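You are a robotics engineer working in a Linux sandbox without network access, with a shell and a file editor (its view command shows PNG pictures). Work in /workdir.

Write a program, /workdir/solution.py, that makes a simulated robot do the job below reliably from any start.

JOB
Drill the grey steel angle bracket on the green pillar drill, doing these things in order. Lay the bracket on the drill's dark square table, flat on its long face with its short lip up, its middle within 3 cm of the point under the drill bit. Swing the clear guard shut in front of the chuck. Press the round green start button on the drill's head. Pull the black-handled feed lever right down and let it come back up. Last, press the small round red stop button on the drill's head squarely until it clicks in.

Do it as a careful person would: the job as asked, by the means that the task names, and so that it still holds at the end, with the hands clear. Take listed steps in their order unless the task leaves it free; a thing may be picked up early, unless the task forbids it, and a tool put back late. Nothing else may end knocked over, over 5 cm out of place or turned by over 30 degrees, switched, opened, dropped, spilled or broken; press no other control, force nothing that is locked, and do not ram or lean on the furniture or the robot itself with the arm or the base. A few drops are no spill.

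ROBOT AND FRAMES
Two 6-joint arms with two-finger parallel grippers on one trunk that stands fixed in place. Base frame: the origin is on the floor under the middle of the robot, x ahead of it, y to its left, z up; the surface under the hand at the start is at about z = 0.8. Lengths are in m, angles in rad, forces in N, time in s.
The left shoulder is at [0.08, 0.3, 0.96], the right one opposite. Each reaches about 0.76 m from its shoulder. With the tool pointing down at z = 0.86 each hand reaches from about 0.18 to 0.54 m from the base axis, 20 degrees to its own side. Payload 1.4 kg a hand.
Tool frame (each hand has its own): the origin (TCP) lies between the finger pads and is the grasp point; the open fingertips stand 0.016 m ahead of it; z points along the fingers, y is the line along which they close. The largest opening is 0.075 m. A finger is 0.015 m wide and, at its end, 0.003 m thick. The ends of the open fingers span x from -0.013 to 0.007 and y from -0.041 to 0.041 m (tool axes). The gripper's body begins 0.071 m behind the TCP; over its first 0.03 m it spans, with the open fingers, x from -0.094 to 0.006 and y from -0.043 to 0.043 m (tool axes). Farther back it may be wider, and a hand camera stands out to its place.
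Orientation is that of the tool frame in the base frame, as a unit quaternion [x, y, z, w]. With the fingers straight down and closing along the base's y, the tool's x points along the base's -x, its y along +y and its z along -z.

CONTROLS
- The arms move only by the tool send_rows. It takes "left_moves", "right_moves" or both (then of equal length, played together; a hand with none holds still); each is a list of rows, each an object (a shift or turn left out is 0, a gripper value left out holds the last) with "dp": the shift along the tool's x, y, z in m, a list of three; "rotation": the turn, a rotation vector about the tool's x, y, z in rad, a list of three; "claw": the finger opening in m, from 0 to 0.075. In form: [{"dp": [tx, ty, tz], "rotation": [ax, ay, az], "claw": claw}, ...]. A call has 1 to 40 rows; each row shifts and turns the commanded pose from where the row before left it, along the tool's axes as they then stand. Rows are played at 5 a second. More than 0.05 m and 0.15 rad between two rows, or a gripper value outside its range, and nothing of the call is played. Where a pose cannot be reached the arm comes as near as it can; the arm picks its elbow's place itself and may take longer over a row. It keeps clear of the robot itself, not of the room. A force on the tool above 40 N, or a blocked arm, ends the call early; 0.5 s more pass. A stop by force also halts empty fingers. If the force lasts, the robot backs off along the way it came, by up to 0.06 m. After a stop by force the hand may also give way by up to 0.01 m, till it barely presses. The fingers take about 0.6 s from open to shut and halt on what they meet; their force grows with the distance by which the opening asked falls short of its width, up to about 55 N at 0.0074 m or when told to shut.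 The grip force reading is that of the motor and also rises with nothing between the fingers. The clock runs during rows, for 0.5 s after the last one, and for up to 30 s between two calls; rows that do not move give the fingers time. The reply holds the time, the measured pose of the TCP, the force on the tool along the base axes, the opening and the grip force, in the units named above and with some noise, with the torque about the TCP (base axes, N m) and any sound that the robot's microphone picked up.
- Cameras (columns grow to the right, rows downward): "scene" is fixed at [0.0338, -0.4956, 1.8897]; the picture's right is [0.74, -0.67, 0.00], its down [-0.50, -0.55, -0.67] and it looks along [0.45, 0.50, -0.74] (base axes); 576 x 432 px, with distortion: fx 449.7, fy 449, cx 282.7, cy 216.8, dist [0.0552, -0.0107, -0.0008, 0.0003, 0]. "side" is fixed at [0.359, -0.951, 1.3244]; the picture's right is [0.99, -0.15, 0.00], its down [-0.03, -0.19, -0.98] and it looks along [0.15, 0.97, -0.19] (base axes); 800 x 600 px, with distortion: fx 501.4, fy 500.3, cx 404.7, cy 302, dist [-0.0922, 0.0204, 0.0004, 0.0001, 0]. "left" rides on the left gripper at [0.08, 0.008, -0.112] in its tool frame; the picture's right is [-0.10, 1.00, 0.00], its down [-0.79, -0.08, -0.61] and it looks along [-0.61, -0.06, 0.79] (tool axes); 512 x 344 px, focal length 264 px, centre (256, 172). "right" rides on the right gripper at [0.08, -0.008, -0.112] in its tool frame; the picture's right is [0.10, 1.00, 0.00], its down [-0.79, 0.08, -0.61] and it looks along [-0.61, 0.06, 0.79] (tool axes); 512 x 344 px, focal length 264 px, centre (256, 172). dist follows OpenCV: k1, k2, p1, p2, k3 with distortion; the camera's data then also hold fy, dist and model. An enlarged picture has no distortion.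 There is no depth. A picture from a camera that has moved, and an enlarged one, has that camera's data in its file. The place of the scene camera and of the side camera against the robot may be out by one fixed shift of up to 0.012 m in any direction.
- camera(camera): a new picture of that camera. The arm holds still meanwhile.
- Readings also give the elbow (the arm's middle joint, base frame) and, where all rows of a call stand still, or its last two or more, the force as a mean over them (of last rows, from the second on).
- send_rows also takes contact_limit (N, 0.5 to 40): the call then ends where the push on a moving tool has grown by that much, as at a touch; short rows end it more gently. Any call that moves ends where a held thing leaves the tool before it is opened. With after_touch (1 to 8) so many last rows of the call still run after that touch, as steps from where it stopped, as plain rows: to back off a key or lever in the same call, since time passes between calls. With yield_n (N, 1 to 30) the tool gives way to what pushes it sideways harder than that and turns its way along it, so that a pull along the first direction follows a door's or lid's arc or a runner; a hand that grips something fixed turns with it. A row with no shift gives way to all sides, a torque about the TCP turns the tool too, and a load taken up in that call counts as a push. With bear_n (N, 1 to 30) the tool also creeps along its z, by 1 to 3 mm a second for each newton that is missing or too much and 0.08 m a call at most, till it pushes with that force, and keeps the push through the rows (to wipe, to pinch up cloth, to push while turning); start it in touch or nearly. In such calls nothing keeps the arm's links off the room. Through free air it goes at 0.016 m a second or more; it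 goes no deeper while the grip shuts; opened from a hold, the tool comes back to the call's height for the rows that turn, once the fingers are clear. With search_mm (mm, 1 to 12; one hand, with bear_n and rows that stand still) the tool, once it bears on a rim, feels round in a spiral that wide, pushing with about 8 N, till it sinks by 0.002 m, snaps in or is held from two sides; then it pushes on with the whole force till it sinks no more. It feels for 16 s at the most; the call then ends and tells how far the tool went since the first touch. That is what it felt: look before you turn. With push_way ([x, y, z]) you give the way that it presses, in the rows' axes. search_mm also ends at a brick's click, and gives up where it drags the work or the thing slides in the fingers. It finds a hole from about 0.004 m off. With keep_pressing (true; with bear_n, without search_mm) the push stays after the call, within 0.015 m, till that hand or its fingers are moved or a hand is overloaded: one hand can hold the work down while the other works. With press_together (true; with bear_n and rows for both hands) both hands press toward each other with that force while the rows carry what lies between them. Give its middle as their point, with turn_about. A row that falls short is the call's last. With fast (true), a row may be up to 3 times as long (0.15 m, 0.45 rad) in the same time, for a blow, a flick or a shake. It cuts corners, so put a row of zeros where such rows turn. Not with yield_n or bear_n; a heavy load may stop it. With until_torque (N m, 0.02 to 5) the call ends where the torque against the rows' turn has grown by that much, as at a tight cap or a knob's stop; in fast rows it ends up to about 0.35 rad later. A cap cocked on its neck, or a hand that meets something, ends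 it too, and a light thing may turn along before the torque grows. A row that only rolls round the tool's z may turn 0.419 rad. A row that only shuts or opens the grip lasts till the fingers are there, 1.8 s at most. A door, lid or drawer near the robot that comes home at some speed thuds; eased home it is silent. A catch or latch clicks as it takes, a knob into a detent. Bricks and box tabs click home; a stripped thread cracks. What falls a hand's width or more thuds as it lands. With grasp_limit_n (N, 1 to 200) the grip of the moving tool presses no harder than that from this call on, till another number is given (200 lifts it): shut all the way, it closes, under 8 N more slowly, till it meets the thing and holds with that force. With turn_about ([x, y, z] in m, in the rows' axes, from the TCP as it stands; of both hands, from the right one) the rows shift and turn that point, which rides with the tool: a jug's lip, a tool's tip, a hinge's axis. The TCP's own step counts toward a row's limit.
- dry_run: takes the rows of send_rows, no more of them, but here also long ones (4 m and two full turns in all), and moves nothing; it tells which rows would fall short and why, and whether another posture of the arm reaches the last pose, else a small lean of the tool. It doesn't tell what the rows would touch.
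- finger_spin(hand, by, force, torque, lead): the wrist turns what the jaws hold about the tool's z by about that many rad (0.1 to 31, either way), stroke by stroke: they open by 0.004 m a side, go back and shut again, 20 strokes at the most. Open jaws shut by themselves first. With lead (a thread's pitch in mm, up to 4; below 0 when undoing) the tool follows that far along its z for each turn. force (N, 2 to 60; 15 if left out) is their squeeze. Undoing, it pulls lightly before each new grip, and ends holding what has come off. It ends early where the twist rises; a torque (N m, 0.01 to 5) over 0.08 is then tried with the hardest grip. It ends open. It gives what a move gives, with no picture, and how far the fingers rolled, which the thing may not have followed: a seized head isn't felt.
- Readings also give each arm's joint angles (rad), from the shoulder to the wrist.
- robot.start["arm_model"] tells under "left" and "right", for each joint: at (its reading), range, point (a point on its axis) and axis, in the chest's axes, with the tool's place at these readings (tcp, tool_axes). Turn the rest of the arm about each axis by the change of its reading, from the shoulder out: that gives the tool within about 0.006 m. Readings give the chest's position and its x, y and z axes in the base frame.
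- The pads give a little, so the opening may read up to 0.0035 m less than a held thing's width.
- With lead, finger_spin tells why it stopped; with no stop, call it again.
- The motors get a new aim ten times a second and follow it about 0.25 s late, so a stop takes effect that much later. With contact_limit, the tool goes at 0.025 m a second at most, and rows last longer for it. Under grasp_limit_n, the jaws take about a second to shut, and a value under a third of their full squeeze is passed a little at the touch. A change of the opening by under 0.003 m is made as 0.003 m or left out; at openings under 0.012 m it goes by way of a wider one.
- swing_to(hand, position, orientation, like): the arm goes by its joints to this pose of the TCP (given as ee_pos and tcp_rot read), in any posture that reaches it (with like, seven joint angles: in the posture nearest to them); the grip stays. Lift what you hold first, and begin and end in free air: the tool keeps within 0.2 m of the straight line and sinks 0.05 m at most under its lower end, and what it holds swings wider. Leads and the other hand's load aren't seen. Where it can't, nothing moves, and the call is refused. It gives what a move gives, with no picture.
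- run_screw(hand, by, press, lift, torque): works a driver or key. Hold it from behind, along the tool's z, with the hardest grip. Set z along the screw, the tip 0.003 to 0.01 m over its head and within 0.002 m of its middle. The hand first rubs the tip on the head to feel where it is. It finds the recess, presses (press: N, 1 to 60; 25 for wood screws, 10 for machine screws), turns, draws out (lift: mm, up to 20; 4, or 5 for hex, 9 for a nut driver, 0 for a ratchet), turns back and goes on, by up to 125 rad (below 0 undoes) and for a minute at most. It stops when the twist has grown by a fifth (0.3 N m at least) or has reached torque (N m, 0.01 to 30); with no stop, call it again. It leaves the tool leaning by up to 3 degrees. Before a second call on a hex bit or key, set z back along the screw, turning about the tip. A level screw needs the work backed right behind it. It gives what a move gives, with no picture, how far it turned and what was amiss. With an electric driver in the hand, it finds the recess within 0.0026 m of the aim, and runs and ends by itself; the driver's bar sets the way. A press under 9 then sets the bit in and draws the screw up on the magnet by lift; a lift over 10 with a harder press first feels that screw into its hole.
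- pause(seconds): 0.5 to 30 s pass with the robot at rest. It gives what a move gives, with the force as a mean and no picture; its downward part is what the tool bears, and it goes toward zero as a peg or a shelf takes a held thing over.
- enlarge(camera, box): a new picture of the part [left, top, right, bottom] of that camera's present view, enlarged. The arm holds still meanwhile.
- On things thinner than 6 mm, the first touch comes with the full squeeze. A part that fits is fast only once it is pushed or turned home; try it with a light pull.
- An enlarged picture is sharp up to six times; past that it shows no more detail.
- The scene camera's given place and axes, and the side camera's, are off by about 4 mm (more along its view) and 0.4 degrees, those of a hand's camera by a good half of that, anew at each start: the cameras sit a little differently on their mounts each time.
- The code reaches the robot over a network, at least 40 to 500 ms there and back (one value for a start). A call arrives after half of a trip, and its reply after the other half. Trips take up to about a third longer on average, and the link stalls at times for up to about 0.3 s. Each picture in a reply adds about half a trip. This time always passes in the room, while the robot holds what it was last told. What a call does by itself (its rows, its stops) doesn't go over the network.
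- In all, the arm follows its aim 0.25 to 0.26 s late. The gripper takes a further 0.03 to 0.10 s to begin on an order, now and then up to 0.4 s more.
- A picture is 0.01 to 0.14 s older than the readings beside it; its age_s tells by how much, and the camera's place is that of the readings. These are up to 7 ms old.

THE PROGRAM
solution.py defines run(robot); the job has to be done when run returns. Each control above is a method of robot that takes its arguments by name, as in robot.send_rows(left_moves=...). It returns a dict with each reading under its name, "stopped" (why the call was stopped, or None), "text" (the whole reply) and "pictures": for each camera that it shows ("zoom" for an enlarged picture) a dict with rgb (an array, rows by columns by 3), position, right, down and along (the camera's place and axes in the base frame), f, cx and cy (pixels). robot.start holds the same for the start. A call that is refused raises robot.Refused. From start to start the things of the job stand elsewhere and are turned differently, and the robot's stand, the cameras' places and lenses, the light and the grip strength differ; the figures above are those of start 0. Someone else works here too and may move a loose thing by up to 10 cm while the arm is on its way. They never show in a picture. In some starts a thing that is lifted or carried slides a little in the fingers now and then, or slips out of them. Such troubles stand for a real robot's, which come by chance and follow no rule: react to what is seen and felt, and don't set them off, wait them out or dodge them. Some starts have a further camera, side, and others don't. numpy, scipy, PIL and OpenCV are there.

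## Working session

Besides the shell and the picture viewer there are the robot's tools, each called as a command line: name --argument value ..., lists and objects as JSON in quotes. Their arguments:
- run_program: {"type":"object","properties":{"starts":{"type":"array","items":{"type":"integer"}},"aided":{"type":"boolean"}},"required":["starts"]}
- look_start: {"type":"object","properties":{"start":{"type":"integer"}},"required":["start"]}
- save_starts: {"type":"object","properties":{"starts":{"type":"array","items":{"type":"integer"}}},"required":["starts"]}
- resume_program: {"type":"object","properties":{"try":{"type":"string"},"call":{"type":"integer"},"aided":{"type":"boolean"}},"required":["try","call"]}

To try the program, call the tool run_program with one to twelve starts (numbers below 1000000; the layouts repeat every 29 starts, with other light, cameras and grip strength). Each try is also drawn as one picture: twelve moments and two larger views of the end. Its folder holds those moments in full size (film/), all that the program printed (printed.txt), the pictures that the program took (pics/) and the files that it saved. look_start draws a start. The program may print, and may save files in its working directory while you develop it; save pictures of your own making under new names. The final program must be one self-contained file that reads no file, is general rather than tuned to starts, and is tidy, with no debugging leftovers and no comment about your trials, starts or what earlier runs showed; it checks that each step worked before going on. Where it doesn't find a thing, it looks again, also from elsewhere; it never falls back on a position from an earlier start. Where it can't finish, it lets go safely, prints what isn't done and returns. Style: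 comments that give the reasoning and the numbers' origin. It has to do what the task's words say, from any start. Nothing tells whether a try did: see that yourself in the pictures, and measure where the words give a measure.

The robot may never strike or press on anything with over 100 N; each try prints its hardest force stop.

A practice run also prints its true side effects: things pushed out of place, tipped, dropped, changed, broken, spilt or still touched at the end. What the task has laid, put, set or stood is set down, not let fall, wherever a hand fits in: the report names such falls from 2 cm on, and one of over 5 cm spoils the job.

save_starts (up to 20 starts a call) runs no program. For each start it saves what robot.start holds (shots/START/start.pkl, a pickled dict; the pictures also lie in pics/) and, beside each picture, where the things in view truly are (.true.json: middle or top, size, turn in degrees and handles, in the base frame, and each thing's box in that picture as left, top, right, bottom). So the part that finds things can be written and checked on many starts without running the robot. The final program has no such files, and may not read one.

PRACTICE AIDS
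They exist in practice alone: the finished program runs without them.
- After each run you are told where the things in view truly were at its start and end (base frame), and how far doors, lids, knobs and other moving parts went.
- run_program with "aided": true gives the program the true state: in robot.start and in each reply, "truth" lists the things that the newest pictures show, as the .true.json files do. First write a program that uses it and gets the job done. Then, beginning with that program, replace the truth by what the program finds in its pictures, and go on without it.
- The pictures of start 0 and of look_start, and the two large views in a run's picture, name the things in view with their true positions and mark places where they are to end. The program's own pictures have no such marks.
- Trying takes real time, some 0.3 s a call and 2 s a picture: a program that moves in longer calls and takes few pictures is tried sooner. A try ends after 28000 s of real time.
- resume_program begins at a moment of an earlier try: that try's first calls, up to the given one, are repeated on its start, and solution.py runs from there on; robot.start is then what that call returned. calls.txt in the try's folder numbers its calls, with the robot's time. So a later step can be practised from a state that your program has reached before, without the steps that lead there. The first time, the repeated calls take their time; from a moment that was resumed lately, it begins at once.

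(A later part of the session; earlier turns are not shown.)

run_program --starts '[51036,51037,51038,51039,51040,51041,51042,51043,51044,51045,51046,51047]'

```text
start 51036: the program ran to its end; ended at 316 s after 132 calls; force stops 0; side effects: plain bracket was dropped, not set down; plain bracket doesn't lie flat; engine bracket was let fall 6 cm into its place; picture: runs/067_start51036/film.png
truly, at the start (base frame, m): engine bracket middle [0.61, -0.201, 0.815], turned 90.0 degrees; drill table top [0.7, 0.05, 0.92], turned -90.0 degrees; chuck guard middle [0.683, 0.167, 1.076], turned to 90.0 degrees (shut 0.0, open 100.0); pillar drill start button middle [0.626, 0.078, 1.25], slid to -0.0 (shut 0.0, open 0.004); drill feed lever middle [0.641, -0.039, 1.305], turned to -0.0 degrees (shut 0.0, open 100.0); pillar drill stop button middle [0.626, 0.022, 1.25], slid to -0.0 (shut 0.0, open 0.004); hand tools drawer middle [0.653, -0.15, 0.659], slid to 0.0 (shut 0.0, open 0.359); drill chuck middle [0.7, 0.05, 1.069], turned to 0.0 degrees (shut 0.0, open 360.0)
truly, at the end (base frame, m): engine bracket middle [0.571, -0.166, 0.805], turned 138.0 degrees; drill table top [0.7, 0.05, 0.92], turned -90.0 degrees; chuck guard middle [0.683, 0.167, 1.076], turned to 90.0 degrees (shut 0.0, open 100.0); pillar drill start button middle [0.626, 0.078, 1.25], slid to -0.0 (shut 0.0, open 0.004); drill feed lever middle [0.641, -0.039, 1.305], turned to -0.0 degrees (shut 0.0, open 100.0); pillar drill stop button middle [0.626, 0.022, 1.25], slid to -0.0 (shut 0.0, open 0.004)
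truly, parts that move: chuck guard turns from 0 (shut) to 100 (open) degrees: 90 at the start, 90 to 90 on the way, 90 at the end; pillar drill start button slides from 0 (shut) to 4 (open) mm: -0 at the start, -0 to -0 on the way, -0 at the end; drill feed lever turns from 0 (shut) to 100 (open) degrees: -0 at the start, -0 to -0 on the way, -0 at the end; pillar drill stop button slides from 0 (shut) to 4 (open) mm: -0 at the start, -0 to -0 on the way, -0 at the end; hand tools drawer slides from 0 (shut) to 359 (open) mm: 0 at the start, 0 to 0 on the way, 0 at the end; drill chuck turns from 0 (shut) to 360 (open) degrees: 0 at the start, 0 to 0 on the way, 0 at the end; drill quill slides from 0 (shut) to 80 (open) mm: -0 at the start, -0 to -0 on the way, -0 at the end; wire wheel start button slides from 0 (shut) to 4 (open) mm: -0 at the start, -0 to -0 on the way, -0 at the end
Trying again: the right hand was stopped: stopped in row 8 (right hand): the held thing left the tool; the commanded pose is now the measured one
Trying again: the bracket seems to have been moved
Trying again: the bracket seems to have been moved
Trying again: the bracket seems to have been moved
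Trying again: the bracket seems to have been moved
Trying again: the bracket seems to have been moved
Trying again: the bracket seems to have been moved
Trying again: the bracket seems to have been moved
Giving up: the bracket seems to have been moved
Not done: lay the bracket under the bit; shut the guard; make sure that the bracket is still under the bit; start the drill; pull the feed lever; stop the drill; take the hands away

start 51037: the program ran to its end; ended at 338 s after 179 calls; force stops 0; side effects: none; picture: runs/067_start51037/film.png
truly, at the start (base frame, m): engine bracket middle [0.561, -0.136, 0.815], turned 90.0 degrees; drill table top [0.65, 0.05, 0.92], turned -90.0 degrees; chuck guard middle [0.633, 0.167, 1.076], turned to 90.0 degrees (shut 0.0, open 100.0); pillar drill start button middle [0.576, 0.078, 1.25], slid to -0.0 (shut 0.0, open 0.004); drill feed lever middle [0.591, -0.039, 1.305], turned to -0.0 degrees (shut 0.0, open 100.0); pillar drill stop button middle [0.576, 0.022, 1.25], slid to -0.0 (shut 0.0, open 0.004); wire wheel start button middle [0.581, -0.56, 0.86], slid to -0.0 (shut 0.0, open 0.004); hand tools drawer middle [0.603, -0.15, 0.659], slid to 0.0 (shut 0.0, open 0.359); drill chuck middle [0.65, 0.05, 1.069], turned to 0.0 degrees (shut 0.0, open 360.0); pressed parts bin middle [0.67, 0.62, 0.84], turned -90.0 degrees; drill quill middle [0.65, 0.05, 1.143], slid to -0.0 (shut 0.0, open 0.08)
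truly, at the end (base frame, m): engine bracket middle [0.639, 0.052, 0.935], turned 91.0 degrees; drill table top [0.65, 0.05, 0.92], turned -90.0 degrees; chuck guard middle [0.614, 0.064, 1.076], turned to 0.0 degrees (shut 0.0, open 100.0); pillar drill start button middle [0.576, 0.078, 1.25], slid to -0.0 (shut 0.0, open 0.004); drill feed lever middle [0.591, -0.039, 1.305], turned to -0.0 degrees (shut 0.0, open 100.0); pillar drill stop button middle [0.576, 0.022, 1.25], slid to -0.0 (shut 0.0, open 0.004); wire wheel start button middle [0.581, -0.56, 0.86], slid to -0.0 (shut 0.0, open 0.004); wire wheel stop button middle [0.581, -0.615, 0.86], slid to -0.0 (shut 0.0, open 0.004)
truly, parts that move: chuck guard turns from 0 (shut) to 100 (open) degrees: 90 at the start, 0 to 90 on the way, 0 at the end; pillar drill start button slides from 0 (shut) to 4 (open) mm: -0 at the start, -0 to 4 on the way, -0 at the end; drill feed lever turns from 0 (shut) to 100 (open) degrees: -0 at the start, -0 to 80.1 on the way, -0 at the end; pillar drill stop button slides from 0 (shut) to 4 (open) mm: -0 at the start, -0 to 4 on the way, -0 at the end; wire wheel start button slides from 0 (shut) to 4 (open) mm: -0 at the start, -0 to -0 on the way, -0 at the end; hand tools drawer slides from 0 (shut) to 359 (open) mm: 0 at the start, 0 to 0 on the way, 0 at the end; drill chuck turns from 0 (shut) to 360 (open) degrees: 0 at the start, 0 to 391261 on the way, 391261 at the end; drill quill slides from 0 (shut) to 80 (open) mm: -0 at the start, -0 to 64.1 on the way, -0 at the end
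The bracket is drilled and the drill is stopped.

start 51038: the program ran to its end; ended at 276 s after 181 calls; force stops 0; side effects: none; picture: runs/067_start51038/film.png
truly, at the start (base frame, m): engine bracket middle [0.588, -0.267, 0.815], turned 90.0 degrees; drill table top [0.65, 0.0, 0.92], turned -90.0 degrees; chuck guard middle [0.633, 0.117, 1.076], turned to 90.0 degrees (shut 0.0, open 100.0); pillar drill start button middle [0.576, 0.028, 1.25], slid to -0.0 (shut 0.0, open 0.004); drill feed lever middle [0.591, -0.089, 1.305], turned to -0.0 degrees (shut 0.0, open 100.0); pillar drill stop button middle [0.576, -0.028, 1.25], slid to -0.0 (shut 0.0, open 0.004); hand tools drawer middle [0.603, -0.2, 0.659], slid to 0.0 (shut 0.0, open 0.359); wire wheel start button middle [0.581, -0.61, 0.86], slid to -0.0 (shut 0.0, open 0.004); pressed parts bin middle [0.67, 0.57, 0.84], turned -90.0 degrees; wire wheel stop button middle [0.581, -0.665, 0.86], slid to -0.0 (shut 0.0, open 0.004); drill chuck middle [0.65, 0.0, 1.069], turned to 0.0 degrees (shut 0.0, open 360.0)
truly, at the end (base frame, m): engine bracket middle [0.642, 0.003, 0.935], turned 90.0 degrees; drill table top [0.65, 0.0, 0.92], turned -90.0 degrees; chuck guard middle [0.614, 0.014, 1.076], turned to -0.0 degrees (shut 0.0, open 100.0); pillar drill start button middle [0.576, 0.028, 1.25], slid to -0.0 (shut 0.0, open 0.004); drill feed lever middle [0.591, -0.089, 1.305], turned to -0.0 degrees (shut 0.0, open 100.0); pillar drill stop button middle [0.576, -0.028, 1.25], slid to -0.0 (shut 0.0, open 0.004); wire wheel start button middle [0.581, -0.61, 0.86], slid to -0.0 (shut 0.0, open 0.004); wire wheel stop button middle [0.581, -0.665,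 0.86], slid to -0.0 (shut 0.0, open 0.004)
truly, parts that move: chuck guard turns from 0 (shut) to 100 (open) degrees: 90 at the start, -0 to 90 on the way, -0 at the end; pillar drill start button slides from 0 (shut) to 4 (open) mm: -0 at the start, -0 to 4 on the way, -0 at the end; drill feed lever turns from 0 (shut) to 100 (open) degrees: -0 at the start, -0 to 80.1 on the way, -0 at the end; pillar drill stop button slides from 0 (shut) to 4 (open) mm: -0 at the start, -0 to 4 on the way, -0 at the end; hand tools drawer slides from 0 (shut) to 359 (open) mm: 0 at the start, 0 to 0 on the way, 0 at the end; wire wheel start button slides from 0 (shut) to 4 (open) mm: -0 at the start, -0 to -0 on the way, -0 at the end; wire wheel stop button slides from 0 (shut) to 4 (open) mm: -0 at the start, -0 to -0 on the way, -0 at the end; drill chuck turns from 0 (shut) to 360 (open) degrees: 0 at the start, 0 to 299975 on the way, 299975 at the end
Trying again: the bracket seems to have been moved
The bracket is drilled and the drill is stopped.

start 51039: the program ran to its end; ended at 644 s after 365 calls; force stops 0; side effects: none; picture: runs/067_start51039/film.png
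truly, at the start (base frame, m): engine bracket middle [0.712, 0.03, 0.815], turned 90.0 degrees; drill table top [0.6, 0.2, 0.92], turned -90.0 degrees; chuck guard middle [0.583, 0.317, 1.076], turned to 90.0 degrees (shut 0.0, open 100.0); pillar drill start button middle [0.526, 0.228, 1.25], slid to -0.0 (shut 0.0, open 0.004); drill feed lever middle [0.541, 0.111, 1.305], turned to -0.0 degrees (shut 0.0, open 100.0); pillar drill stop button middle [0.526, 0.172, 1.25], slid to -0.0 (shut 0.0, open 0.004); wire wheel stop button middle [0.531, -0.465, 0.86], slid to -0.0 (shut 0.0, open 0.004); drill chuck middle [0.6, 0.2, 1.069], turned to 0.0 degrees (shut 0.0, open 360.0); drill quill middle [0.6, 0.2, 1.143], slid to -0.0 (shut 0.0, open 0.08); hand tools drawer middle [0.553, 0.0, 0.659], slid to 0.0 (shut 0.0, open 0.359)
truly, at the end (base frame, m): engine bracket middle [0.593, 0.199, 0.935], turned -90.0 degrees; drill table top [0.6, 0.2, 0.92], turned -90.0 degrees; chuck guard middle [0.564, 0.214, 1.076], turned to 0.0 degrees (shut 0.0, open 100.0); pillar drill start button middle [0.526, 0.228, 1.25], slid to -0.0 (shut 0.0, open 0.004); drill feed lever middle [0.541, 0.111, 1.305], turned to -0.0 degrees (shut 0.0, open 100.0); pillar drill stop button middle [0.526, 0.172, 1.25], slid to -0.0 (shut 0.0, open 0.004); wire wheel start button middle [0.531, -0.41, 0.86], slid to -0.0 (shut 0.0, open 0.004); wire wheel stop button middle [0.531, -0.465, 0.86], slid to -0.0 (shut 0.0, open 0.004); drill chuck middle [0.6, 0.2, 1.069], turned to 366456.6 degrees (shut 0.0, open 360.0); drill quill middle [0.6, 0.2, 1.143], slid to -0.0 (shut 0.0, open 0.08); wire brush wheel middle [0.62, -0.58, 0.96], turned to 0.0 degrees (shut 0.0, open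 360.0)
truly, parts that move: chuck guard turns from 0 (shut) to 100 (open) degrees: 90 at the start, 0 to 90 on the way, 0 at the end; pillar drill start button slides from 0 (shut) to 4 (open) mm: -0 at the start, -0 to 4 on the way, -0 at the end; drill feed lever turns from 0 (shut) to 100 (open) degrees: -0 at the start, -0 to 80 on the way, -0 at the end; pillar drill stop button slides from 0 (shut) to 4 (open) mm: -0 at the start, -0 to 4 on the way, -0 at the end; wire wheel stop button slides from 0 (shut) to 4 (open) mm: -0 at the start, -0 to -0 on the way, -0 at the end; drill chuck turns from 0 (shut) to 360 (open) degrees: 0 at the start, 0 to 366457 on the way, 366457 at the end; drill quill slides from 0 (shut) to 80 (open) mm: -0 at the start, -0 to 64 on the way, -0 at the end; hand tools drawer slides from 0 (shut) to 359 (open) mm: 0 at the start, 0 to 0 on the way, 0 at the end
Trying again: the left hand was stopped: stopped in row 8 (left hand): the held thing left the tool; the commanded pose is now the measured one
Trying again: the left hand was stopped: stopped in row 6 (left hand): the held thing left the tool; the commanded pose is now the measured one
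Trying again: the left hand was stopped: stopped in row 3 (left hand): the held thing left the tool; the commanded pose is now the measured one
The bracket is drilled and the drill is stopped.

start 51040: the program ran to its end; ended at 374 s after 184 calls; force stops 0; side effects: none; picture: runs/067_start51040/film.png
truly, at the start (base frame, m): engine bracket middle [0.699, -0.256, 0.815], turned 90.0 degrees; drill table top [0.65, 0.05, 0.92], turned -90.0 degrees; chuck guard middle [0.633, 0.167, 1.076], turned to 90.0 degrees (shut 0.0, open 100.0); pillar drill start button middle [0.576, 0.078, 1.25], slid to -0.0 (shut 0.0, open 0.004); drill feed lever middle [0.591, -0.039, 1.305], turned to -0.0 degrees (shut 0.0, open 100.0); pillar drill stop button middle [0.576, 0.022, 1.25], slid to -0.0 (shut 0.0, open 0.004); hand tools drawer middle [0.603, -0.15, 0.659], slid to 0.0 (shut 0.0, open 0.359); drill chuck middle [0.65, 0.05, 1.069], turned to 0.0 degrees (shut 0.0, open 360.0); pressed parts bin middle [0.67, 0.62, 0.84], turned -90.0 degrees; drill quill middle [0.65, 0.05, 1.143], slid to -0.0 (shut 0.0, open 0.08)
truly, at the end (base frame, m): engine bracket middle [0.64, 0.05, 0.935], turned 90.0 degrees; drill table top [0.65, 0.05, 0.92], turned -90.0 degrees; chuck guard middle [0.614, 0.064, 1.076], turned to 0.0 degrees (shut 0.0, open 100.0); pillar drill start button middle [0.576, 0.078, 1.25], slid to -0.0 (shut 0.0, open 0.004); drill feed lever middle [0.591, -0.039, 1.305], turned to -0.0 degrees (shut 0.0, open 100.0); pillar drill stop button middle [0.576, 0.022, 1.25], slid to -0.0 (shut 0.0, open 0.004); wire wheel start button middle [0.581, -0.56, 0.86], slid to -0.0 (shut 0.0, open 0.004); wire wheel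 stop button middle [0.581, -0.615, 0.86], slid to -0.0 (shut 0.0, open 0.004)
truly, parts that move: chuck guard turns from 0 (shut) to 100 (open) degrees: 90 at the start, 0 to 90 on the way, 0 at the end; pillar drill start button slides from 0 (shut) to 4 (open) mm: -0 at the start, -0 to 4 on the way, -0 at the end; drill feed lever turns from 0 (shut) to 100 (open) degrees: -0 at the start, -0 to 80.1 on the way, -0 at the end; pillar drill stop button slides from 0 (shut) to 4 (open) mm: -0 at the start, -0 to 4 on the way, -0 at the end; hand tools drawer slides from 0 (shut) to 359 (open) mm: 0 at the start, 0 to 0 on the way, 0 at the end; drill chuck turns from 0 (shut) to 360 (open) degrees: 0 at the start, 0 to 409908 on the way, 409908 at the end; drill quill slides from 0 (shut) to 80 (open) mm: -0 at the start, -0 to 64 on the way, -0 at the end; wire wheel start button slides from 0 (shut) to 4 (open) mm: -0 at the start, -0 to -0 on the way, -0 at the end
The bracket is drilled and the drill is stopped.

start 51041: the program ran to its end; ended at 489 s after 242 calls; force stops 0; side effects: none; picture: runs/067_start51041/film.png
truly, at the start (base frame, m): engine bracket middle [0.671, -0.176, 0.815], turned 90.0 degrees; drill table top [0.7, 0.0, 0.92], turned -90.0 degrees; chuck guard middle [0.683, 0.117, 1.076], turned to 90.0 degrees (shut 0.0, open 100.0); pillar drill start button middle [0.626, 0.028, 1.25], slid to -0.0 (shut 0.0, open 0.004); drill feed lever middle [0.641, -0.089, 1.305], turned to -0.0 degrees (shut 0.0, open 100.0); pillar drill stop button middle [0.626, -0.028, 1.25], slid to -0.0 (shut 0.0, open 0.004); hand tools drawer middle [0.653, -0.2, 0.659], slid to 0.0 (shut 0.0, open 0.359); wire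 wheel start button middle [0.631, -0.61, 0.86], slid to -0.0 (shut 0.0, open 0.004); pressed parts bin middle [0.72, 0.57, 0.84], turned -90.0 degrees; wire wheel stop button middle [0.631, -0.665, 0.86], slid to -0.0 (shut 0.0, open 0.004)
truly, at the end (base frame, m): engine bracket middle [0.694, -0.002, 0.935], turned 89.0 degrees; drill table top [0.7, 0.0, 0.92], turned -90.0 degrees; chuck guard middle [0.664, 0.014, 1.076], turned to 0.0 degrees (shut 0.0, open 100.0); pillar drill start button middle [0.626, 0.028, 1.25], slid to -0.0 (shut 0.0, open 0.004); drill feed lever middle [0.641, -0.089, 1.305], turned to -0.0 degrees (shut 0.0, open 100.0); pillar drill stop button middle [0.626, -0.028, 1.25], slid to -0.0 (shut 0.0, open 0.004); wire wheel start button middle [0.631, -0.61, 0.86], slid to -0.0 (shut 0.0, open 0.004)
truly, parts that move: chuck guard turns from 0 (shut) to 100 (open) degrees: 90 at the start, 0 to 90 on the way, 0 at the end; pillar drill start button slides from 0 (shut) to 4 (open) mm: -0 at the start, -0 to 4 on the way, -0 at the end; drill feed lever turns from 0 (shut) to 100 (open) degrees: -0 at the start, -0 to 80.1 on the way, -0 at the end; pillar drill stop button slides from 0 (shut) to 4 (open) mm: -0 at the start, -0 to 4 on the way, -0 at the end; hand tools drawer slides from 0 (shut) to 359 (open) mm: 0 at the start, 0 to 0 on the way, 0 at the end; wire wheel start button slides from 0 (shut) to 4 (open) mm: -0 at the start, -0 to -0 on the way, -0 at the end; wire wheel stop button slides from 0 (shut) to 4 (open) mm: -0 at the start, -0 to -0 on the way, -0 at the end; drill chuck turns from 0 (shut) to 360 (open) degrees: 0 at the start, 0 to 408184 on the way, 408184 at the end
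The bracket is drilled and the drill is stopped.

start 51042: the program ran to its end; ended at 291 s after 167 calls; force stops 0; side effects: none; picture: runs/067_start51042/film.png
truly, at the start (base frame, m): engine bracket middle [0.532, -0.088, 0.815], turned 90.0 degrees; drill table top [0.7, 0.0, 0.92], turned -90.0 degrees; chuck guard middle [0.683, 0.117, 1.076], turned to 90.0 degrees (shut 0.0, open 100.0); pillar drill start button middle [0.626, 0.028, 1.25], slid to -0.0 (shut 0.0, open 0.004); drill feed lever middle [0.641, -0.089, 1.305], turned to -0.0 degrees (shut 0.0, open 100.0); pillar drill stop button middle [0.626, -0.028, 1.25], slid to -0.0 (shut 0.0, open 0.004); hand tools drawer middle [0.653, -0.2, 0.659], slid to 0.0 (shut 0.0, open 0.359); wire wheel start button middle [0.631, -0.61, 0.86], slid to -0.0 (shut 0.0, open 0.004); pressed parts bin middle [0.72, 0.57, 0.84], turned -90.0 degrees; wire wheel stop button middle [0.631, -0.665, 0.86], slid to -0.0 (shut 0.0, open 0.004)
truly, at the end (base frame, m): engine bracket middle [0.689, 0.003, 0.935], turned 90.0 degrees; drill table top [0.7, 0.0, 0.92], turned -90.0 degrees; chuck guard middle [0.664, 0.014, 1.076], turned to -0.0 degrees (shut 0.0, open 100.0); pillar drill start button middle [0.626, 0.028, 1.25], slid to -0.0 (shut 0.0, open 0.004); drill feed lever middle [0.641, -0.089, 1.305], turned to -0.0 degrees (shut 0.0, open 100.0); pillar drill stop button middle [0.626, -0.028, 1.25], slid to -0.0 (shut 0.0, open 0.004); wire wheel start button middle [0.631, -0.61, 0.86], slid to -0.0 (shut 0.0, open 0.004)
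truly, parts that move: chuck guard turns from 0 (shut) to 100 (open) degrees: 90 at the start, -0 to 90 on the way, -0 at the end; pillar drill start button slides from 0 (shut) to 4 (open) mm: -0 at the start, -0 to 4 on the way, -0 at the end; drill feed lever turns from 0 (shut) to 100 (open) degrees: -0 at the start, -0 to 80.1 on the way, -0 at the end; pillar drill stop button slides from 0 (shut) to 4 (open) mm: -0 at the start, -0 to 4 on the way, -0 at the end; hand tools drawer slides from 0 (shut) to 359 (open) mm: 0 at the start, 0 to 0 on the way, 0 at the end; wire wheel start button slides from 0 (shut) to 4 (open) mm: -0 at the start, -0 to -0 on the way, -0 at the end; wire wheel stop button slides from 0 (shut) to 4 (open) mm: -0 at the start, -0 to -0 on the way, -0 at the end; drill chuck turns from 0 (shut) to 360 (open) degrees: 0 at the start, 0 to 338177 on the way, 338177 at the end
Trying again: the left hand was stopped: stopped in row 5 (left hand): the held thing left the tool; the commanded pose is now the measured one
The bracket is drilled and the drill is stopped.

start 51043: the program ran to its end; ended at 423 s after 240 calls; force stops 0; side effects: none; picture: runs/067_start51043/film.png
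truly, at the start (base frame, m): engine bracket middle [0.754, -0.18, 0.815], turned 90.0 degrees; drill table top [0.65, 0.05, 0.92], turned -90.0 degrees; chuck guard middle [0.633, 0.167, 1.076], turned to 90.0 degrees (shut 0.0, open 100.0); pillar drill start button middle [0.576, 0.078, 1.25], slid to -0.0 (shut 0.0, open 0.004); drill feed lever middle [0.591, -0.039, 1.305], turned to -0.0 degrees (shut 0.0, open 100.0); pillar drill stop button middle [0.576, 0.022, 1.25], slid to -0.0 (shut 0.0, open 0.004); hand tools drawer middle [0.603, -0.15, 0.659], slid to 0.0 (shut 0.0, open 0.359); drill chuck middle [0.65, 0.05, 1.069], turned to 0.0 degrees (shut 0.0, open 360.0); pressed parts bin middle [0.67, 0.62, 0.84], turned -90.0 degrees; drill quill middle [0.65, 0.05, 1.143], slid to -0.0 (shut 0.0, open 0.08)
truly, at the end (base frame, m): engine bracket middle [0.641, 0.053, 0.935], turned 90.0 degrees; drill table top [0.65, 0.05, 0.92], turned -90.0 degrees; chuck guard middle [0.614, 0.064, 1.076], turned to -0.0 degrees (shut 0.0, open 100.0); pillar drill start button middle [0.576, 0.078, 1.25], slid to -0.0 (shut 0.0, open 0.004); drill feed lever middle [0.591, -0.039, 1.305], turned to -0.0 degrees (shut 0.0, open 100.0); pillar drill stop button middle [0.576, 0.022, 1.25], slid to -0.0 (shut 0.0, open 0.004)
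truly, parts that move: chuck guard turns from 0 (shut) to 100 (open) degrees: 90 at the start, -0 to 90 on the way, -0 at the end; pillar drill start button slides from 0 (shut) to 4 (open) mm: -0 at the start, -0 to 4 on the way, -0 at the end; drill feed lever turns from 0 (shut) to 100 (open) degrees: -0 at the start, -0 to 80.1 on the way, -0 at the end; pillar drill stop button slides from 0 (shut) to 4 (open) mm: -0 at the start, -0 to 4 on the way, -0 at the end; hand tools drawer slides from 0 (shut) to 359 (open) mm: 0 at the start, 0 to 0 on the way, 0 at the end; drill chuck turns from 0 (shut) to 360 (open) degrees: 0 at the start, 0 to 384961 on the way, 384961 at the end; drill quill slides from 0 (shut) to 80 (open) mm: -0 at the start, -0 to 64 on the way, -0 at the end; wire wheel start button slides from 0 (shut) to 4 (open) mm: -0 at the start, -0 to -0 on the way, -0 at the end
The bracket is drilled and the drill is stopped.

start 51044: the program ran to its end; ended at 341 s after 187 calls; force stops 0; side effects: none; picture: runs/067_start51044/film.png
truly, at the start (base frame, m): engine bracket middle [0.654, -0.258, 0.815], turned 90.0 degrees; drill table top [0.65, 0.05, 0.92], turned -90.0 degrees; chuck guard middle [0.633, 0.167, 1.076], turned to 90.0 degrees (shut 0.0, open 100.0); pillar drill start button middle [0.576, 0.078, 1.25], slid to -0.0 (shut 0.0, open 0.004); drill feed lever middle [0.591, -0.039, 1.305], turned to -0.0 degrees (shut 0.0, open 100.0); pillar drill stop button middle [0.576, 0.022, 1.25], slid to -0.0 (shut 0.0, open 0.004); hand tools drawer middle [0.603, -0.15, 0.659], slid to 0.0 (shut 0.0, open 0.359); drill chuck middle [0.65, 0.05, 1.069], turned to 0.0 degrees (shut 0.0, open 360.0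); pressed parts bin middle [0.67, 0.62, 0.84], turned -90.0 degrees; drill quill middle [0.65, 0.05, 1.143], slid to -0.0 (shut 0.0, open 0.08)
truly, at the end (base frame, m): engine bracket middle [0.64, 0.051, 0.935], turned 89.0 degrees; drill table top [0.65, 0.05, 0.92], turned -90.0 degrees; chuck guard middle [0.614, 0.064, 1.076], turned to 0.0 degrees (shut 0.0, open 100.0); pillar drill start button middle [0.576, 0.078, 1.25], slid to -0.0 (shut 0.0, open 0.004); drill feed lever middle [0.591, -0.039, 1.305], turned to -0.0 degrees (shut 0.0, open 100.0); pillar drill stop button middle [0.576, 0.022, 1.25], slid to -0.0 (shut 0.0, open 0.004); wire wheel start button middle [0.581, -0.56, 0.86], slid to -0.0 (shut 0.0, open 0.004); wire wheel stop button middle [0.581, -0.615, 0.86], slid to -0.0 (shut 0.0, open 0.004)
truly, parts that move: chuck guard turns from 0 (shut) to 100 (open) degrees: 90 at the start, 0 to 90 on the way, 0 at the end; pillar drill start button slides from 0 (shut) to 4 (open) mm: -0 at the start, -0 to 4 on the way, -0 at the end; drill feed lever turns from 0 (shut) to 100 (open) degrees: -0 at the start, -0 to 80.1 on the way, -0 at the end; pillar drill stop button slides from 0 (shut) to 4 (open) mm: -0 at the start, -0 to 4 on the way, -0 at the end; hand tools drawer slides from 0 (shut) to 359 (open) mm: 0 at the start, 0 to 0 on the way, 0 at the end; drill chuck turns from 0 (shut) to 360 (open) degrees: 0 at the start, 0 to 369455 on the way, 369455 at the end; drill quill slides from 0 (shut) to 80 (open) mm: -0 at the start, -0 to 64.1 on the way, -0 at the end; wire wheel start button slides from 0 (shut) to 4 (open) mm: -0 at the start, -0 to -0 on the way, -0 at the end
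The bracket is drilled and the drill is stopped.

start 51045: the program ran to its end; ended at 307 s after 189 calls; force stops 0; side effects: none; picture: runs/067_start51045/film.png
truly, at the start (base frame, m): engine bracket middle [0.607, -0.167, 0.815], turned 90.0 degrees; drill table top [0.65, 0.05, 0.92], turned -90.0 degrees; chuck guard middle [0.633, 0.167, 1.076], turned to 90.0 degrees (shut 0.0, open 100.0); pillar drill start button middle [0.576, 0.078, 1.25], slid to -0.0 (shut 0.0, open 0.004); drill feed lever middle [0.591, -0.039, 1.305], turned to -0.0 degrees (shut 0.0, open 100.0); pillar drill stop button middle [0.576, 0.022, 1.25], slid to -0.0 (shut 0.0, open 0.004); hand tools drawer middle [0.603, -0.15, 0.659], slid to 0.0 (shut 0.0, open 0.359); drill chuck middle [0.65, 0.05, 1.069], turned to 0.0 degrees (shut 0.0, open 360.0); pressed parts bin middle [0.67, 0.62, 0.84], turned -90.0 degrees; drill quill middle [0.65, 0.05, 1.143], slid to -0.0 (shut 0.0, open 0.08)
truly, at the end (base frame, m): engine bracket middle [0.638, 0.051, 0.935], turned 90.0 degrees; drill table top [0.65, 0.05, 0.92], turned -90.0 degrees; chuck guard middle [0.614, 0.064, 1.076], turned to -0.0 degrees (shut 0.0, open 100.0); pillar drill start button middle [0.576, 0.078, 1.25], slid to -0.0 (shut 0.0, open 0.004); drill feed lever middle [0.591, -0.039, 1.305], turned to -0.0 degrees (shut 0.0, open 100.0); pillar drill stop button middle [0.576, 0.022, 1.25], slid to -0.0 (shut 0.0, open 0.004); wire wheel start button middle [0.581, -0.56, 0.86], slid to -0.0 (shut 0.0, open 0.004); wire wheel stop button middle [0.581, -0.615, 0.86], slid to -0.0 (shut 0.0, open 0.004)
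truly, parts that move: chuck guard turns from 0 (shut) to 100 (open) degrees: 90 at the start, -0 to 90 on the way, -0 at the end; pillar drill start button slides from 0 (shut) to 4 (open) mm: -0 at the start, -0 to 4 on the way, -0 at the end; drill feed lever turns from 0 (shut) to 100 (open) degrees: -0 at the start, -0 to 80.1 on the way, -0 at the end; pillar drill stop button slides from 0 (shut) to 4 (open) mm: -0 at the start, -0 to 4 on the way, -0 at the end; hand tools drawer slides from 0 (shut) to 359 (open) mm: 0 at the start, 0 to 0 on the way, 0 at the end; drill chuck turns from 0 (shut) to 360 (open) degrees: 0 at the start, 0 to 334243 on the way, 334243 at the end; drill quill slides from 0 (shut) to 80 (open) mm: -0 at the start, -0 to 64.1 on the way, -0 at the end; wire wheel start button slides from 0 (shut) to 4 (open) mm: -0 at the start, -0 to -0 on the way, -0 at the end
Trying again: the bracket seems to have been moved
The bracket is drilled and the drill is stopped.

start 51046: the program ran to its end; ended at 332 s after 176 calls; force stops 0; side effects: none; picture: runs/067_start51046/film.png
truly, at the start (base frame, m): engine bracket middle [0.569, -0.295, 0.815], turned 90.0 degrees; drill table top [0.65, -0.05, 0.92], turned -90.0 degrees; chuck guard middle [0.633, 0.067, 1.076], turned to 90.0 degrees (shut 0.0, open 100.0); pillar drill start button middle [0.576, -0.022, 1.25], slid to -0.0 (shut 0.0, open 0.004); drill feed lever middle [0.591, -0.139, 1.305], turned to -0.0 degrees (shut 0.0, open 100.0); pillar drill stop button middle [0.576, -0.078, 1.25], slid to -0.0 (shut 0.0, open 0.004); pressed parts bin middle [0.67, 0.52, 0.84], turned -90.0 degrees
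truly, at the end (base frame, m): engine bracket middle [0.641, -0.047, 0.935], turned 91.0 degrees; drill table top [0.65, -0.05, 0.92], turned -90.0 degrees; chuck guard middle [0.614, -0.036, 1.076], turned to 0.0 degrees (shut 0.0, open 100.0); pillar drill start button middle [0.576, -0.022, 1.25], slid to -0.0 (shut 0.0, open 0.004); drill feed lever middle [0.591, -0.139, 1.305], turned to -0.0 degrees (shut 0.0, open 100.0); pillar drill stop button middle [0.576, -0.078, 1.25], slid to -0.0 (shut 0.0, open 0.004)
truly, parts that move: chuck guard turns from 0 (shut) to 100 (open) degrees: 90 at the start, 0 to 90 on the way, 0 at the end; pillar drill start button slides from 0 (shut) to 4 (open) mm: -0 at the start, -0 to 4 on the way, -0 at the end; drill feed lever turns from 0 (shut) to 100 (open) degrees: -0 at the start, -0 to 80.1 on the way, -0 at the end; pillar drill stop button slides from 0 (shut) to 4 (open) mm: -0 at the start, -0 to 4 on the way, -0 at the end; drill chuck turns from 0 (shut) to 360 (open) degrees: 0 at the start, 0 to 378144 on the way, 378144 at the end; drill quill slides from 0 (shut) to 80 (open) mm: -0 at the start, -0 to 64 on the way, -0 at the end; hand tools drawer slides from 0 (shut) to 359 (open) mm: 0 at the start, 0 to 0 on the way, 0 at the end; wire wheel start button slides from 0 (shut) to 4 (open) mm: -0 at the start, -0 to -0 on the way, -0 at the end
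The bracket is drilled and the drill is stopped.

start 51047: the program ran to its end; ended at 301 s after 173 calls; force stops 0; side effects: none; picture: runs/067_start51047/film.png
truly, at the start (base frame, m): engine bracket middle [0.499, -0.345, 0.815], turned 90.0 degrees; drill table top [0.65, -0.05, 0.92], turned -90.0 degrees; chuck guard middle [0.633, 0.067, 1.076], turned to 90.0 degrees (shut 0.0, open 100.0); pillar drill start button middle [0.576, -0.022, 1.25], slid to -0.0 (shut 0.0, open 0.004); drill feed lever middle [0.591, -0.139, 1.305], turned to -0.0 degrees (shut 0.0, open 100.0); pillar drill stop button middle [0.576, -0.078, 1.25], slid to -0.0 (shut 0.0, open 0.004); wire wheel start button middle [0.581, -0.66, 0.86], slid to -0.0 (shut 0.0, open 0.004); wire wheel stop button middle [0.581, -0.715, 0.86], slid to -0.0 (shut 0.0, open 0.004); pressed parts bin middle [0.67, 0.52, 0.84], turned -90.0 degrees
truly, at the end (base frame, m): engine bracket middle [0.641, -0.046, 0.935], turned 90.0 degrees; drill table top [0.65, -0.05, 0.92], turned -90.0 degrees; chuck guard middle [0.614, -0.036, 1.076], turned to -0.0 degrees (shut 0.0, open 100.0); pillar drill start button middle [0.576, -0.022, 1.25], slid to -0.0 (shut 0.0, open 0.004); drill feed lever middle [0.591, -0.139, 1.305], turned to -0.0 degrees (shut 0.0, open 100.0); pillar drill stop button middle [0.576, -0.078, 1.25], slid to -0.0 (shut 0.0, open 0.004); wire wheel start button middle [0.581, -0.66, 0.86], slid to -0.0 (shut 0.0, open 0.004)
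truly, parts that move: chuck guard turns from 0 (shut) to 100 (open) degrees: 90 at the start, -0 to 90 on the way, -0 at the end; pillar drill start button slides from 0 (shut) to 4 (open) mm: -0 at the start, -0 to 4 on the way, -0 at the end; drill feed lever turns from 0 (shut) to 100 (open) degrees: -0 at the start, -0 to 80.1 on the way, -0 at the end; pillar drill stop button slides from 0 (shut) to 4 (open) mm: -0 at the start, -0 to 4 on the way, -0 at the end; wire wheel start button slides from 0 (shut) to 4 (open) mm: -0 at the start, -0 to -0 on the way, -0 at the end; wire wheel stop button slides from 0 (shut) to 4 (open) mm: -0 at the start, -0 to -0 on the way, -0 at the end; drill chuck turns from 0 (shut) to 360 (open) degrees: 0 at the start, 0 to 327858 on the way, 327858 at the end; drill quill slides from 0 (shut) to 80 (open) mm: -0 at the start, -0 to 64.1 on the way, -0 at the end
The bracket is drilled and the drill is stopped.
```

```bash
cd /workdir && cmp solution.py keep/v11.py && echo same && wc -l solution.py && ls runs | tail -5 && ls runs/067_start51036 && cat runs/067_start51036/printed.txt && cat runs/067_start51036/calls.txt | head -80
```

```text
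same
1658 solution.py
067_start51043
067_start51044
067_start51045
067_start51046
067_start51047
calls.txt
film
film.png
pics
printed.txt
solution.py
Trying again: the right hand was stopped: stopped in row 8 (right hand): the held thing left the tool; the commanded pose is now the measured one
Trying again: the bracket seems to have been moved
Trying again: the bracket seems to have been moved
Trying again: the bracket seems to have been moved
Trying again: the bracket seems to have been moved
Trying again: the bracket seems to have been moved
Trying again: the bracket seems to have been moved
Trying again: the bracket seems to have been moved
Giving up: the bracket seems to have been moved
Not done: lay the bracket under the bit; shut the guard; make sure that the bracket is still under the bit; start the drill; pull the feed lever; stop the drill; take the hands away
1 6.2 s send_rows
2 9.8 s send_rows
3 10.7 s swing_to
4 12.6 s send_rows
5 16.1 s send_rows
6 17.0 s swing_to
7 17.2 s enlarge
8 20.0 s enlarge
9 32.3 s send_rows
10 32.5 s camera
11 37.5 s send_rows
12 37.7 s camera
13 39.7 s send_rows
14 39.9 s camera
15 41.7 s send_rows
16 43.0 s send_rows
17 44.5 s send_rows
18 45.8 s send_rows
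19 47.2 s send_rows
20 48.5 s send_rows
21 49.8 s send_rows
22 51.9 s send_rows
23 53.0 s send_rows
24 54.1 s send_rows
25 55.8 s send_rows
26 59.0 s send_rows
27 60.3 s send_rows
28 62.4 s send_rows
29 63.4 s swing_to
30 65.3 s send_rows
31 65.5 s camera
32 70.3 s send_rows
33 70.5 s camera
34 75.1 s send_rows
35 77.2 s send_rows
36 78.8 s send_rows
37 79.0 s camera
38 86.1 s send_rows
39 86.3 s enlarge
40 95.9 s send_rows
41 96.1 s camera
42 100.1 s send_rows
43 102.4 s send_rows
44 103.9 s send_rows
45 104.1 s camera
46 110.2 s send_rows
47 110.6 s enlarge
48 112.3 s enlarge
49 121.1 s send_rows
50 121.3 s camera
51 125.2 s send_rows
52 127.5 s send_rows
53 129.0 s send_rows
54 129.2 s camera
55 134.0 s send_rows
56 134.2 s camera
57 138.9 s send_rows
58 139.1 s camera
59 141.0 s send_rows
60 142.3 s send_rows
61 143.9 s send_rows
62 145.2 s send_rows
63 146.6 s send_rows
64 147.9 s send_rows
65 149.2 s send_rows
66 150.9 s send_rows
67 152.2 s send_rows
68 153.5 s send_rows
69 154.8 s send_rows
70 156.1 s send_rows
71 157.4 s send_rows
72 158.7 s send_rows
73 160.0 s send_rows
74 161.2 s send_rows
75 163.1 s send_rows
76 164.6 s send_rows
77 166.1 s send_rows
78 168.8 s send_rows
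79 169.0 s camera
80 174.1 s send_rows
```

View /workdir/runs/067_start51036/film.png

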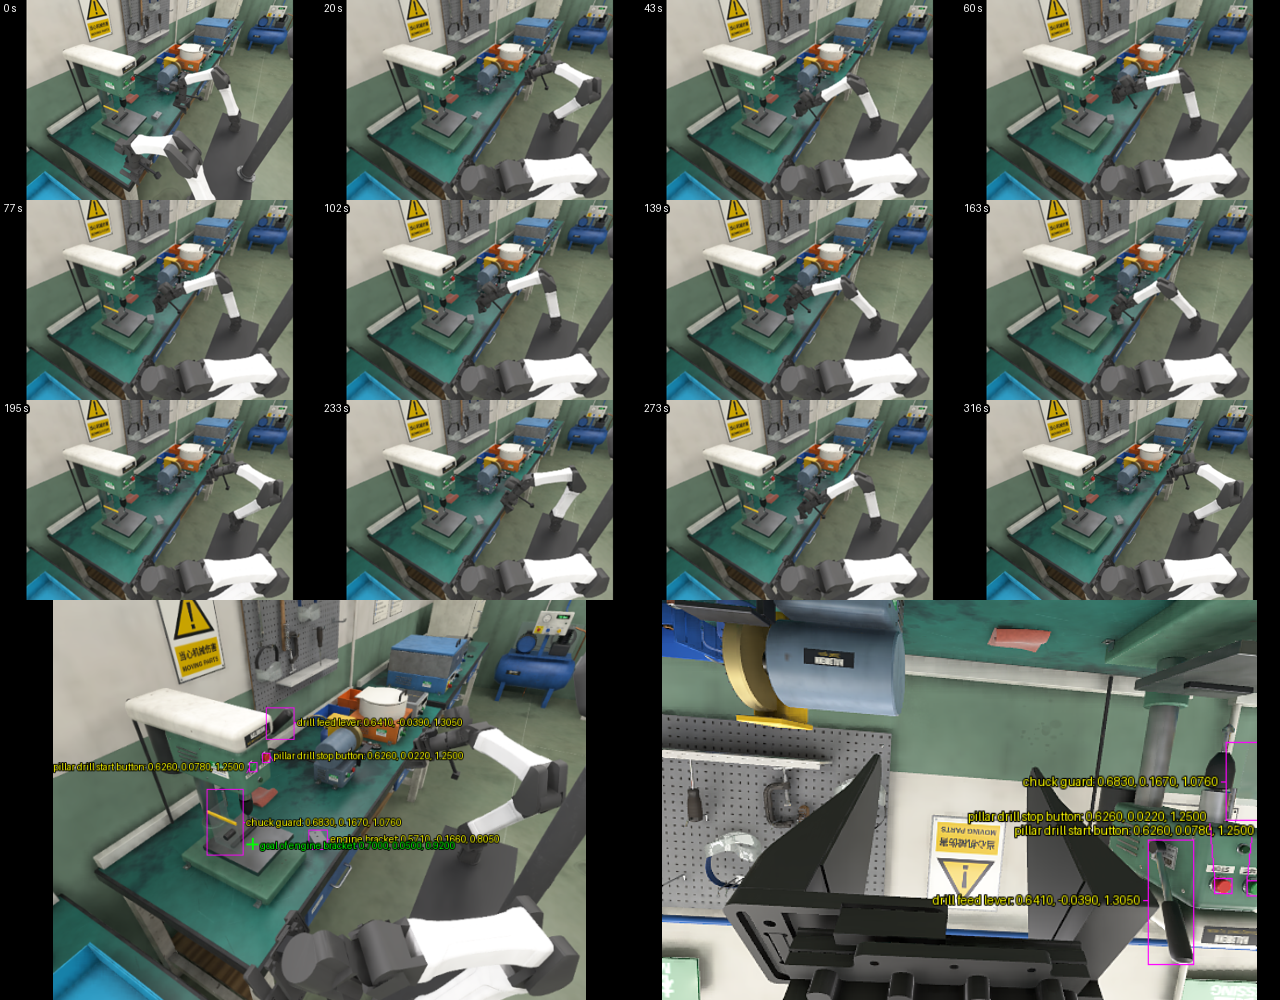

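```bash
cd /workdir && ls runs/067_start51036/pics | grep png | tr '\n' ' '; sed -n 80,140p runs/067_start51036/calls.txt | tr '\n' ';'; wc -l parts/*
```

```text
000_left.png 000_right.png 000_scene.png 000_side.png 009_zoom.png 010_zoom.png 014_right.png 017_right.png 019_right.png 040_right.png 043_right.png 049_right.png 052_zoom.png 055_right.png 060_right.png 063_zoom.png 064_zoom.png 067_right.png 072_right.png 074_right.png 077_right.png 101_right.png 104_zoom.png 106_right.png 111_right.png 113_zoom.png 115_zoom.png 118_right.png 122_right.png 125_zoom.png 126_zoom.png 128_right.png 131_right.png 133_right.png 135_right.png 140_right.png 143_zoom.png 144_zoom.png 147_right.png 151_right.png 153_zoom.png 155_zoom.png 157_right.png 159_right.png 162_right.png 80 174.1 s send_rows;81 174.3 s enlarge;82 181.6 s send_rows;83 181.9 s camera;84 185.4 s send_rows;85 187.5 s send_rows;86 189.0 s send_rows;87 189.3 s camera;88 194.9 s send_rows;89 195.2 s enlarge;90 198.2 s enlarge;91 205.9 s send_rows;92 206.2 s camera;93 209.7 s send_rows;94 211.8 s send_rows;95 213.3 s send_rows;96 213.5 s camera;97 219.0 s send_rows;98 219.2 s enlarge;99 222.3 s enlarge;100 228.4 s send_rows;101 228.6 s camera;102 232.7 s send_rows;103 232.9 s camera;104 237.5 s send_rows;105 237.7 s camera;106 244.8 s send_rows;107 245.0 s camera;108 248.6 s send_rows;109 250.7 s send_rows;110 252.4 s send_rows;111 252.6 s camera;112 258.2 s send_rows;113 258.4 s enlarge;114 261.9 s enlarge;115 273.4 s send_rows;116 273.6 s camera;117 277.8 s send_rows;118 279.9 s send_rows;119 281.6 s send_rows;120 281.8 s camera;121 287.7 s send_rows;122 287.9 s enlarge;123 290.3 s enlarge;124 296.4 s send_rows;125 296.6 s camera;126 300.6 s send_rows;127 300.8 s camera;128 306.4 s send_rows;129 306.6 s camera;130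 309.9 s send_rows;131 312.1 s send_rows;132 316.4 s send_rows;    7 parts/0_doc.txt
   78 parts/a_geom.py
  147 parts/b_shapes.py
  104 parts/c_view.py
   62 parts/d_kin.py
  174 parts/e_belief.py
  234 parts/f_arm.py
  852 parts/g_job.py
 1658 total
```

```bash
cd /workdir && cat parts/0_doc.txt parts/a_geom.py; ls parts
```

```text
"""Drill the angle bracket on the pillar drill.

The program carries a model of the drill and of the bracket and fits their edges in its pictures.
That tells where the things stand, and also where the hands truly are. It then lays the bracket
under the bit, shuts the guard, starts the drill, pulls the feed lever and stops the drill,
and checks each step by sight, sound or feel before it goes on.
"""
import copy
import itertools

import cv2
import numpy as np
from scipy.spatial.transform import Rotation

HANDS = ("right", "left")
X, Y, Z = np.eye(3)


class Trouble(Exception):
    """A step could not be done."""


# ---------------------------------------------------------------- geometry

def turn(vector):
    return cv2.Rodrigues(np.array(vector, float))[0]


def about(axis, degrees):
    return turn(axis * np.radians(degrees))


def frame(place=(0, 0, 0), axes=np.eye(3)):
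    pose = np.eye(4)
    pose[:3, :3], pose[:3, 3] = axes, place
    return pose


def nudge(twist):
    """The pose made of a rotation vector and a shift."""
    return frame(twist[3:], turn(twist[:3]))


def twist_of(pose):
    return np.r_[Rotation.from_matrix(pose[:3, :3]).as_rotvec(), pose[:3, 3]]


def inverse(pose):
    return frame(-pose[:3, 3] @ pose[:3, :3], pose[:3, :3].T)


def apply(pose, points):
    return np.asarray(points, float) @ pose[:3, :3].T + pose[:3, 3]


def shifted(pose, by):
    return frame(by) @ pose


def backed(pose, by):
    """A tool pose drawn back along its fingers."""
    return pose @ frame(-by * Z)


def blend(a, b, share):
    """The pose that share of the straight way from a to b."""
    return a @ nudge(share * twist_of(inverse(a) @ b))


def flat(x, y, z, yaw):
    return frame((x, y, z), about(Z, yaw))


def yaw_of(pose):
    return np.degrees(np.arctan2(pose[1, 0], pose[0, 0]))


def aim(yaw, pitch, roll=0):
    """Tool axes; pitch 0 points the fingers down, pitch 90 ahead."""
    return about(Z, yaw) @ about(Y, 180 - pitch) @ about(Z, roll)


def length(vectors):
    return np.linalg.norm(vectors, axis=-1)

0_doc.txt
a_geom.py
b_shapes.py
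c_view.py
d_kin.py
e_belief.py
f_arm.py
g_job.py
```

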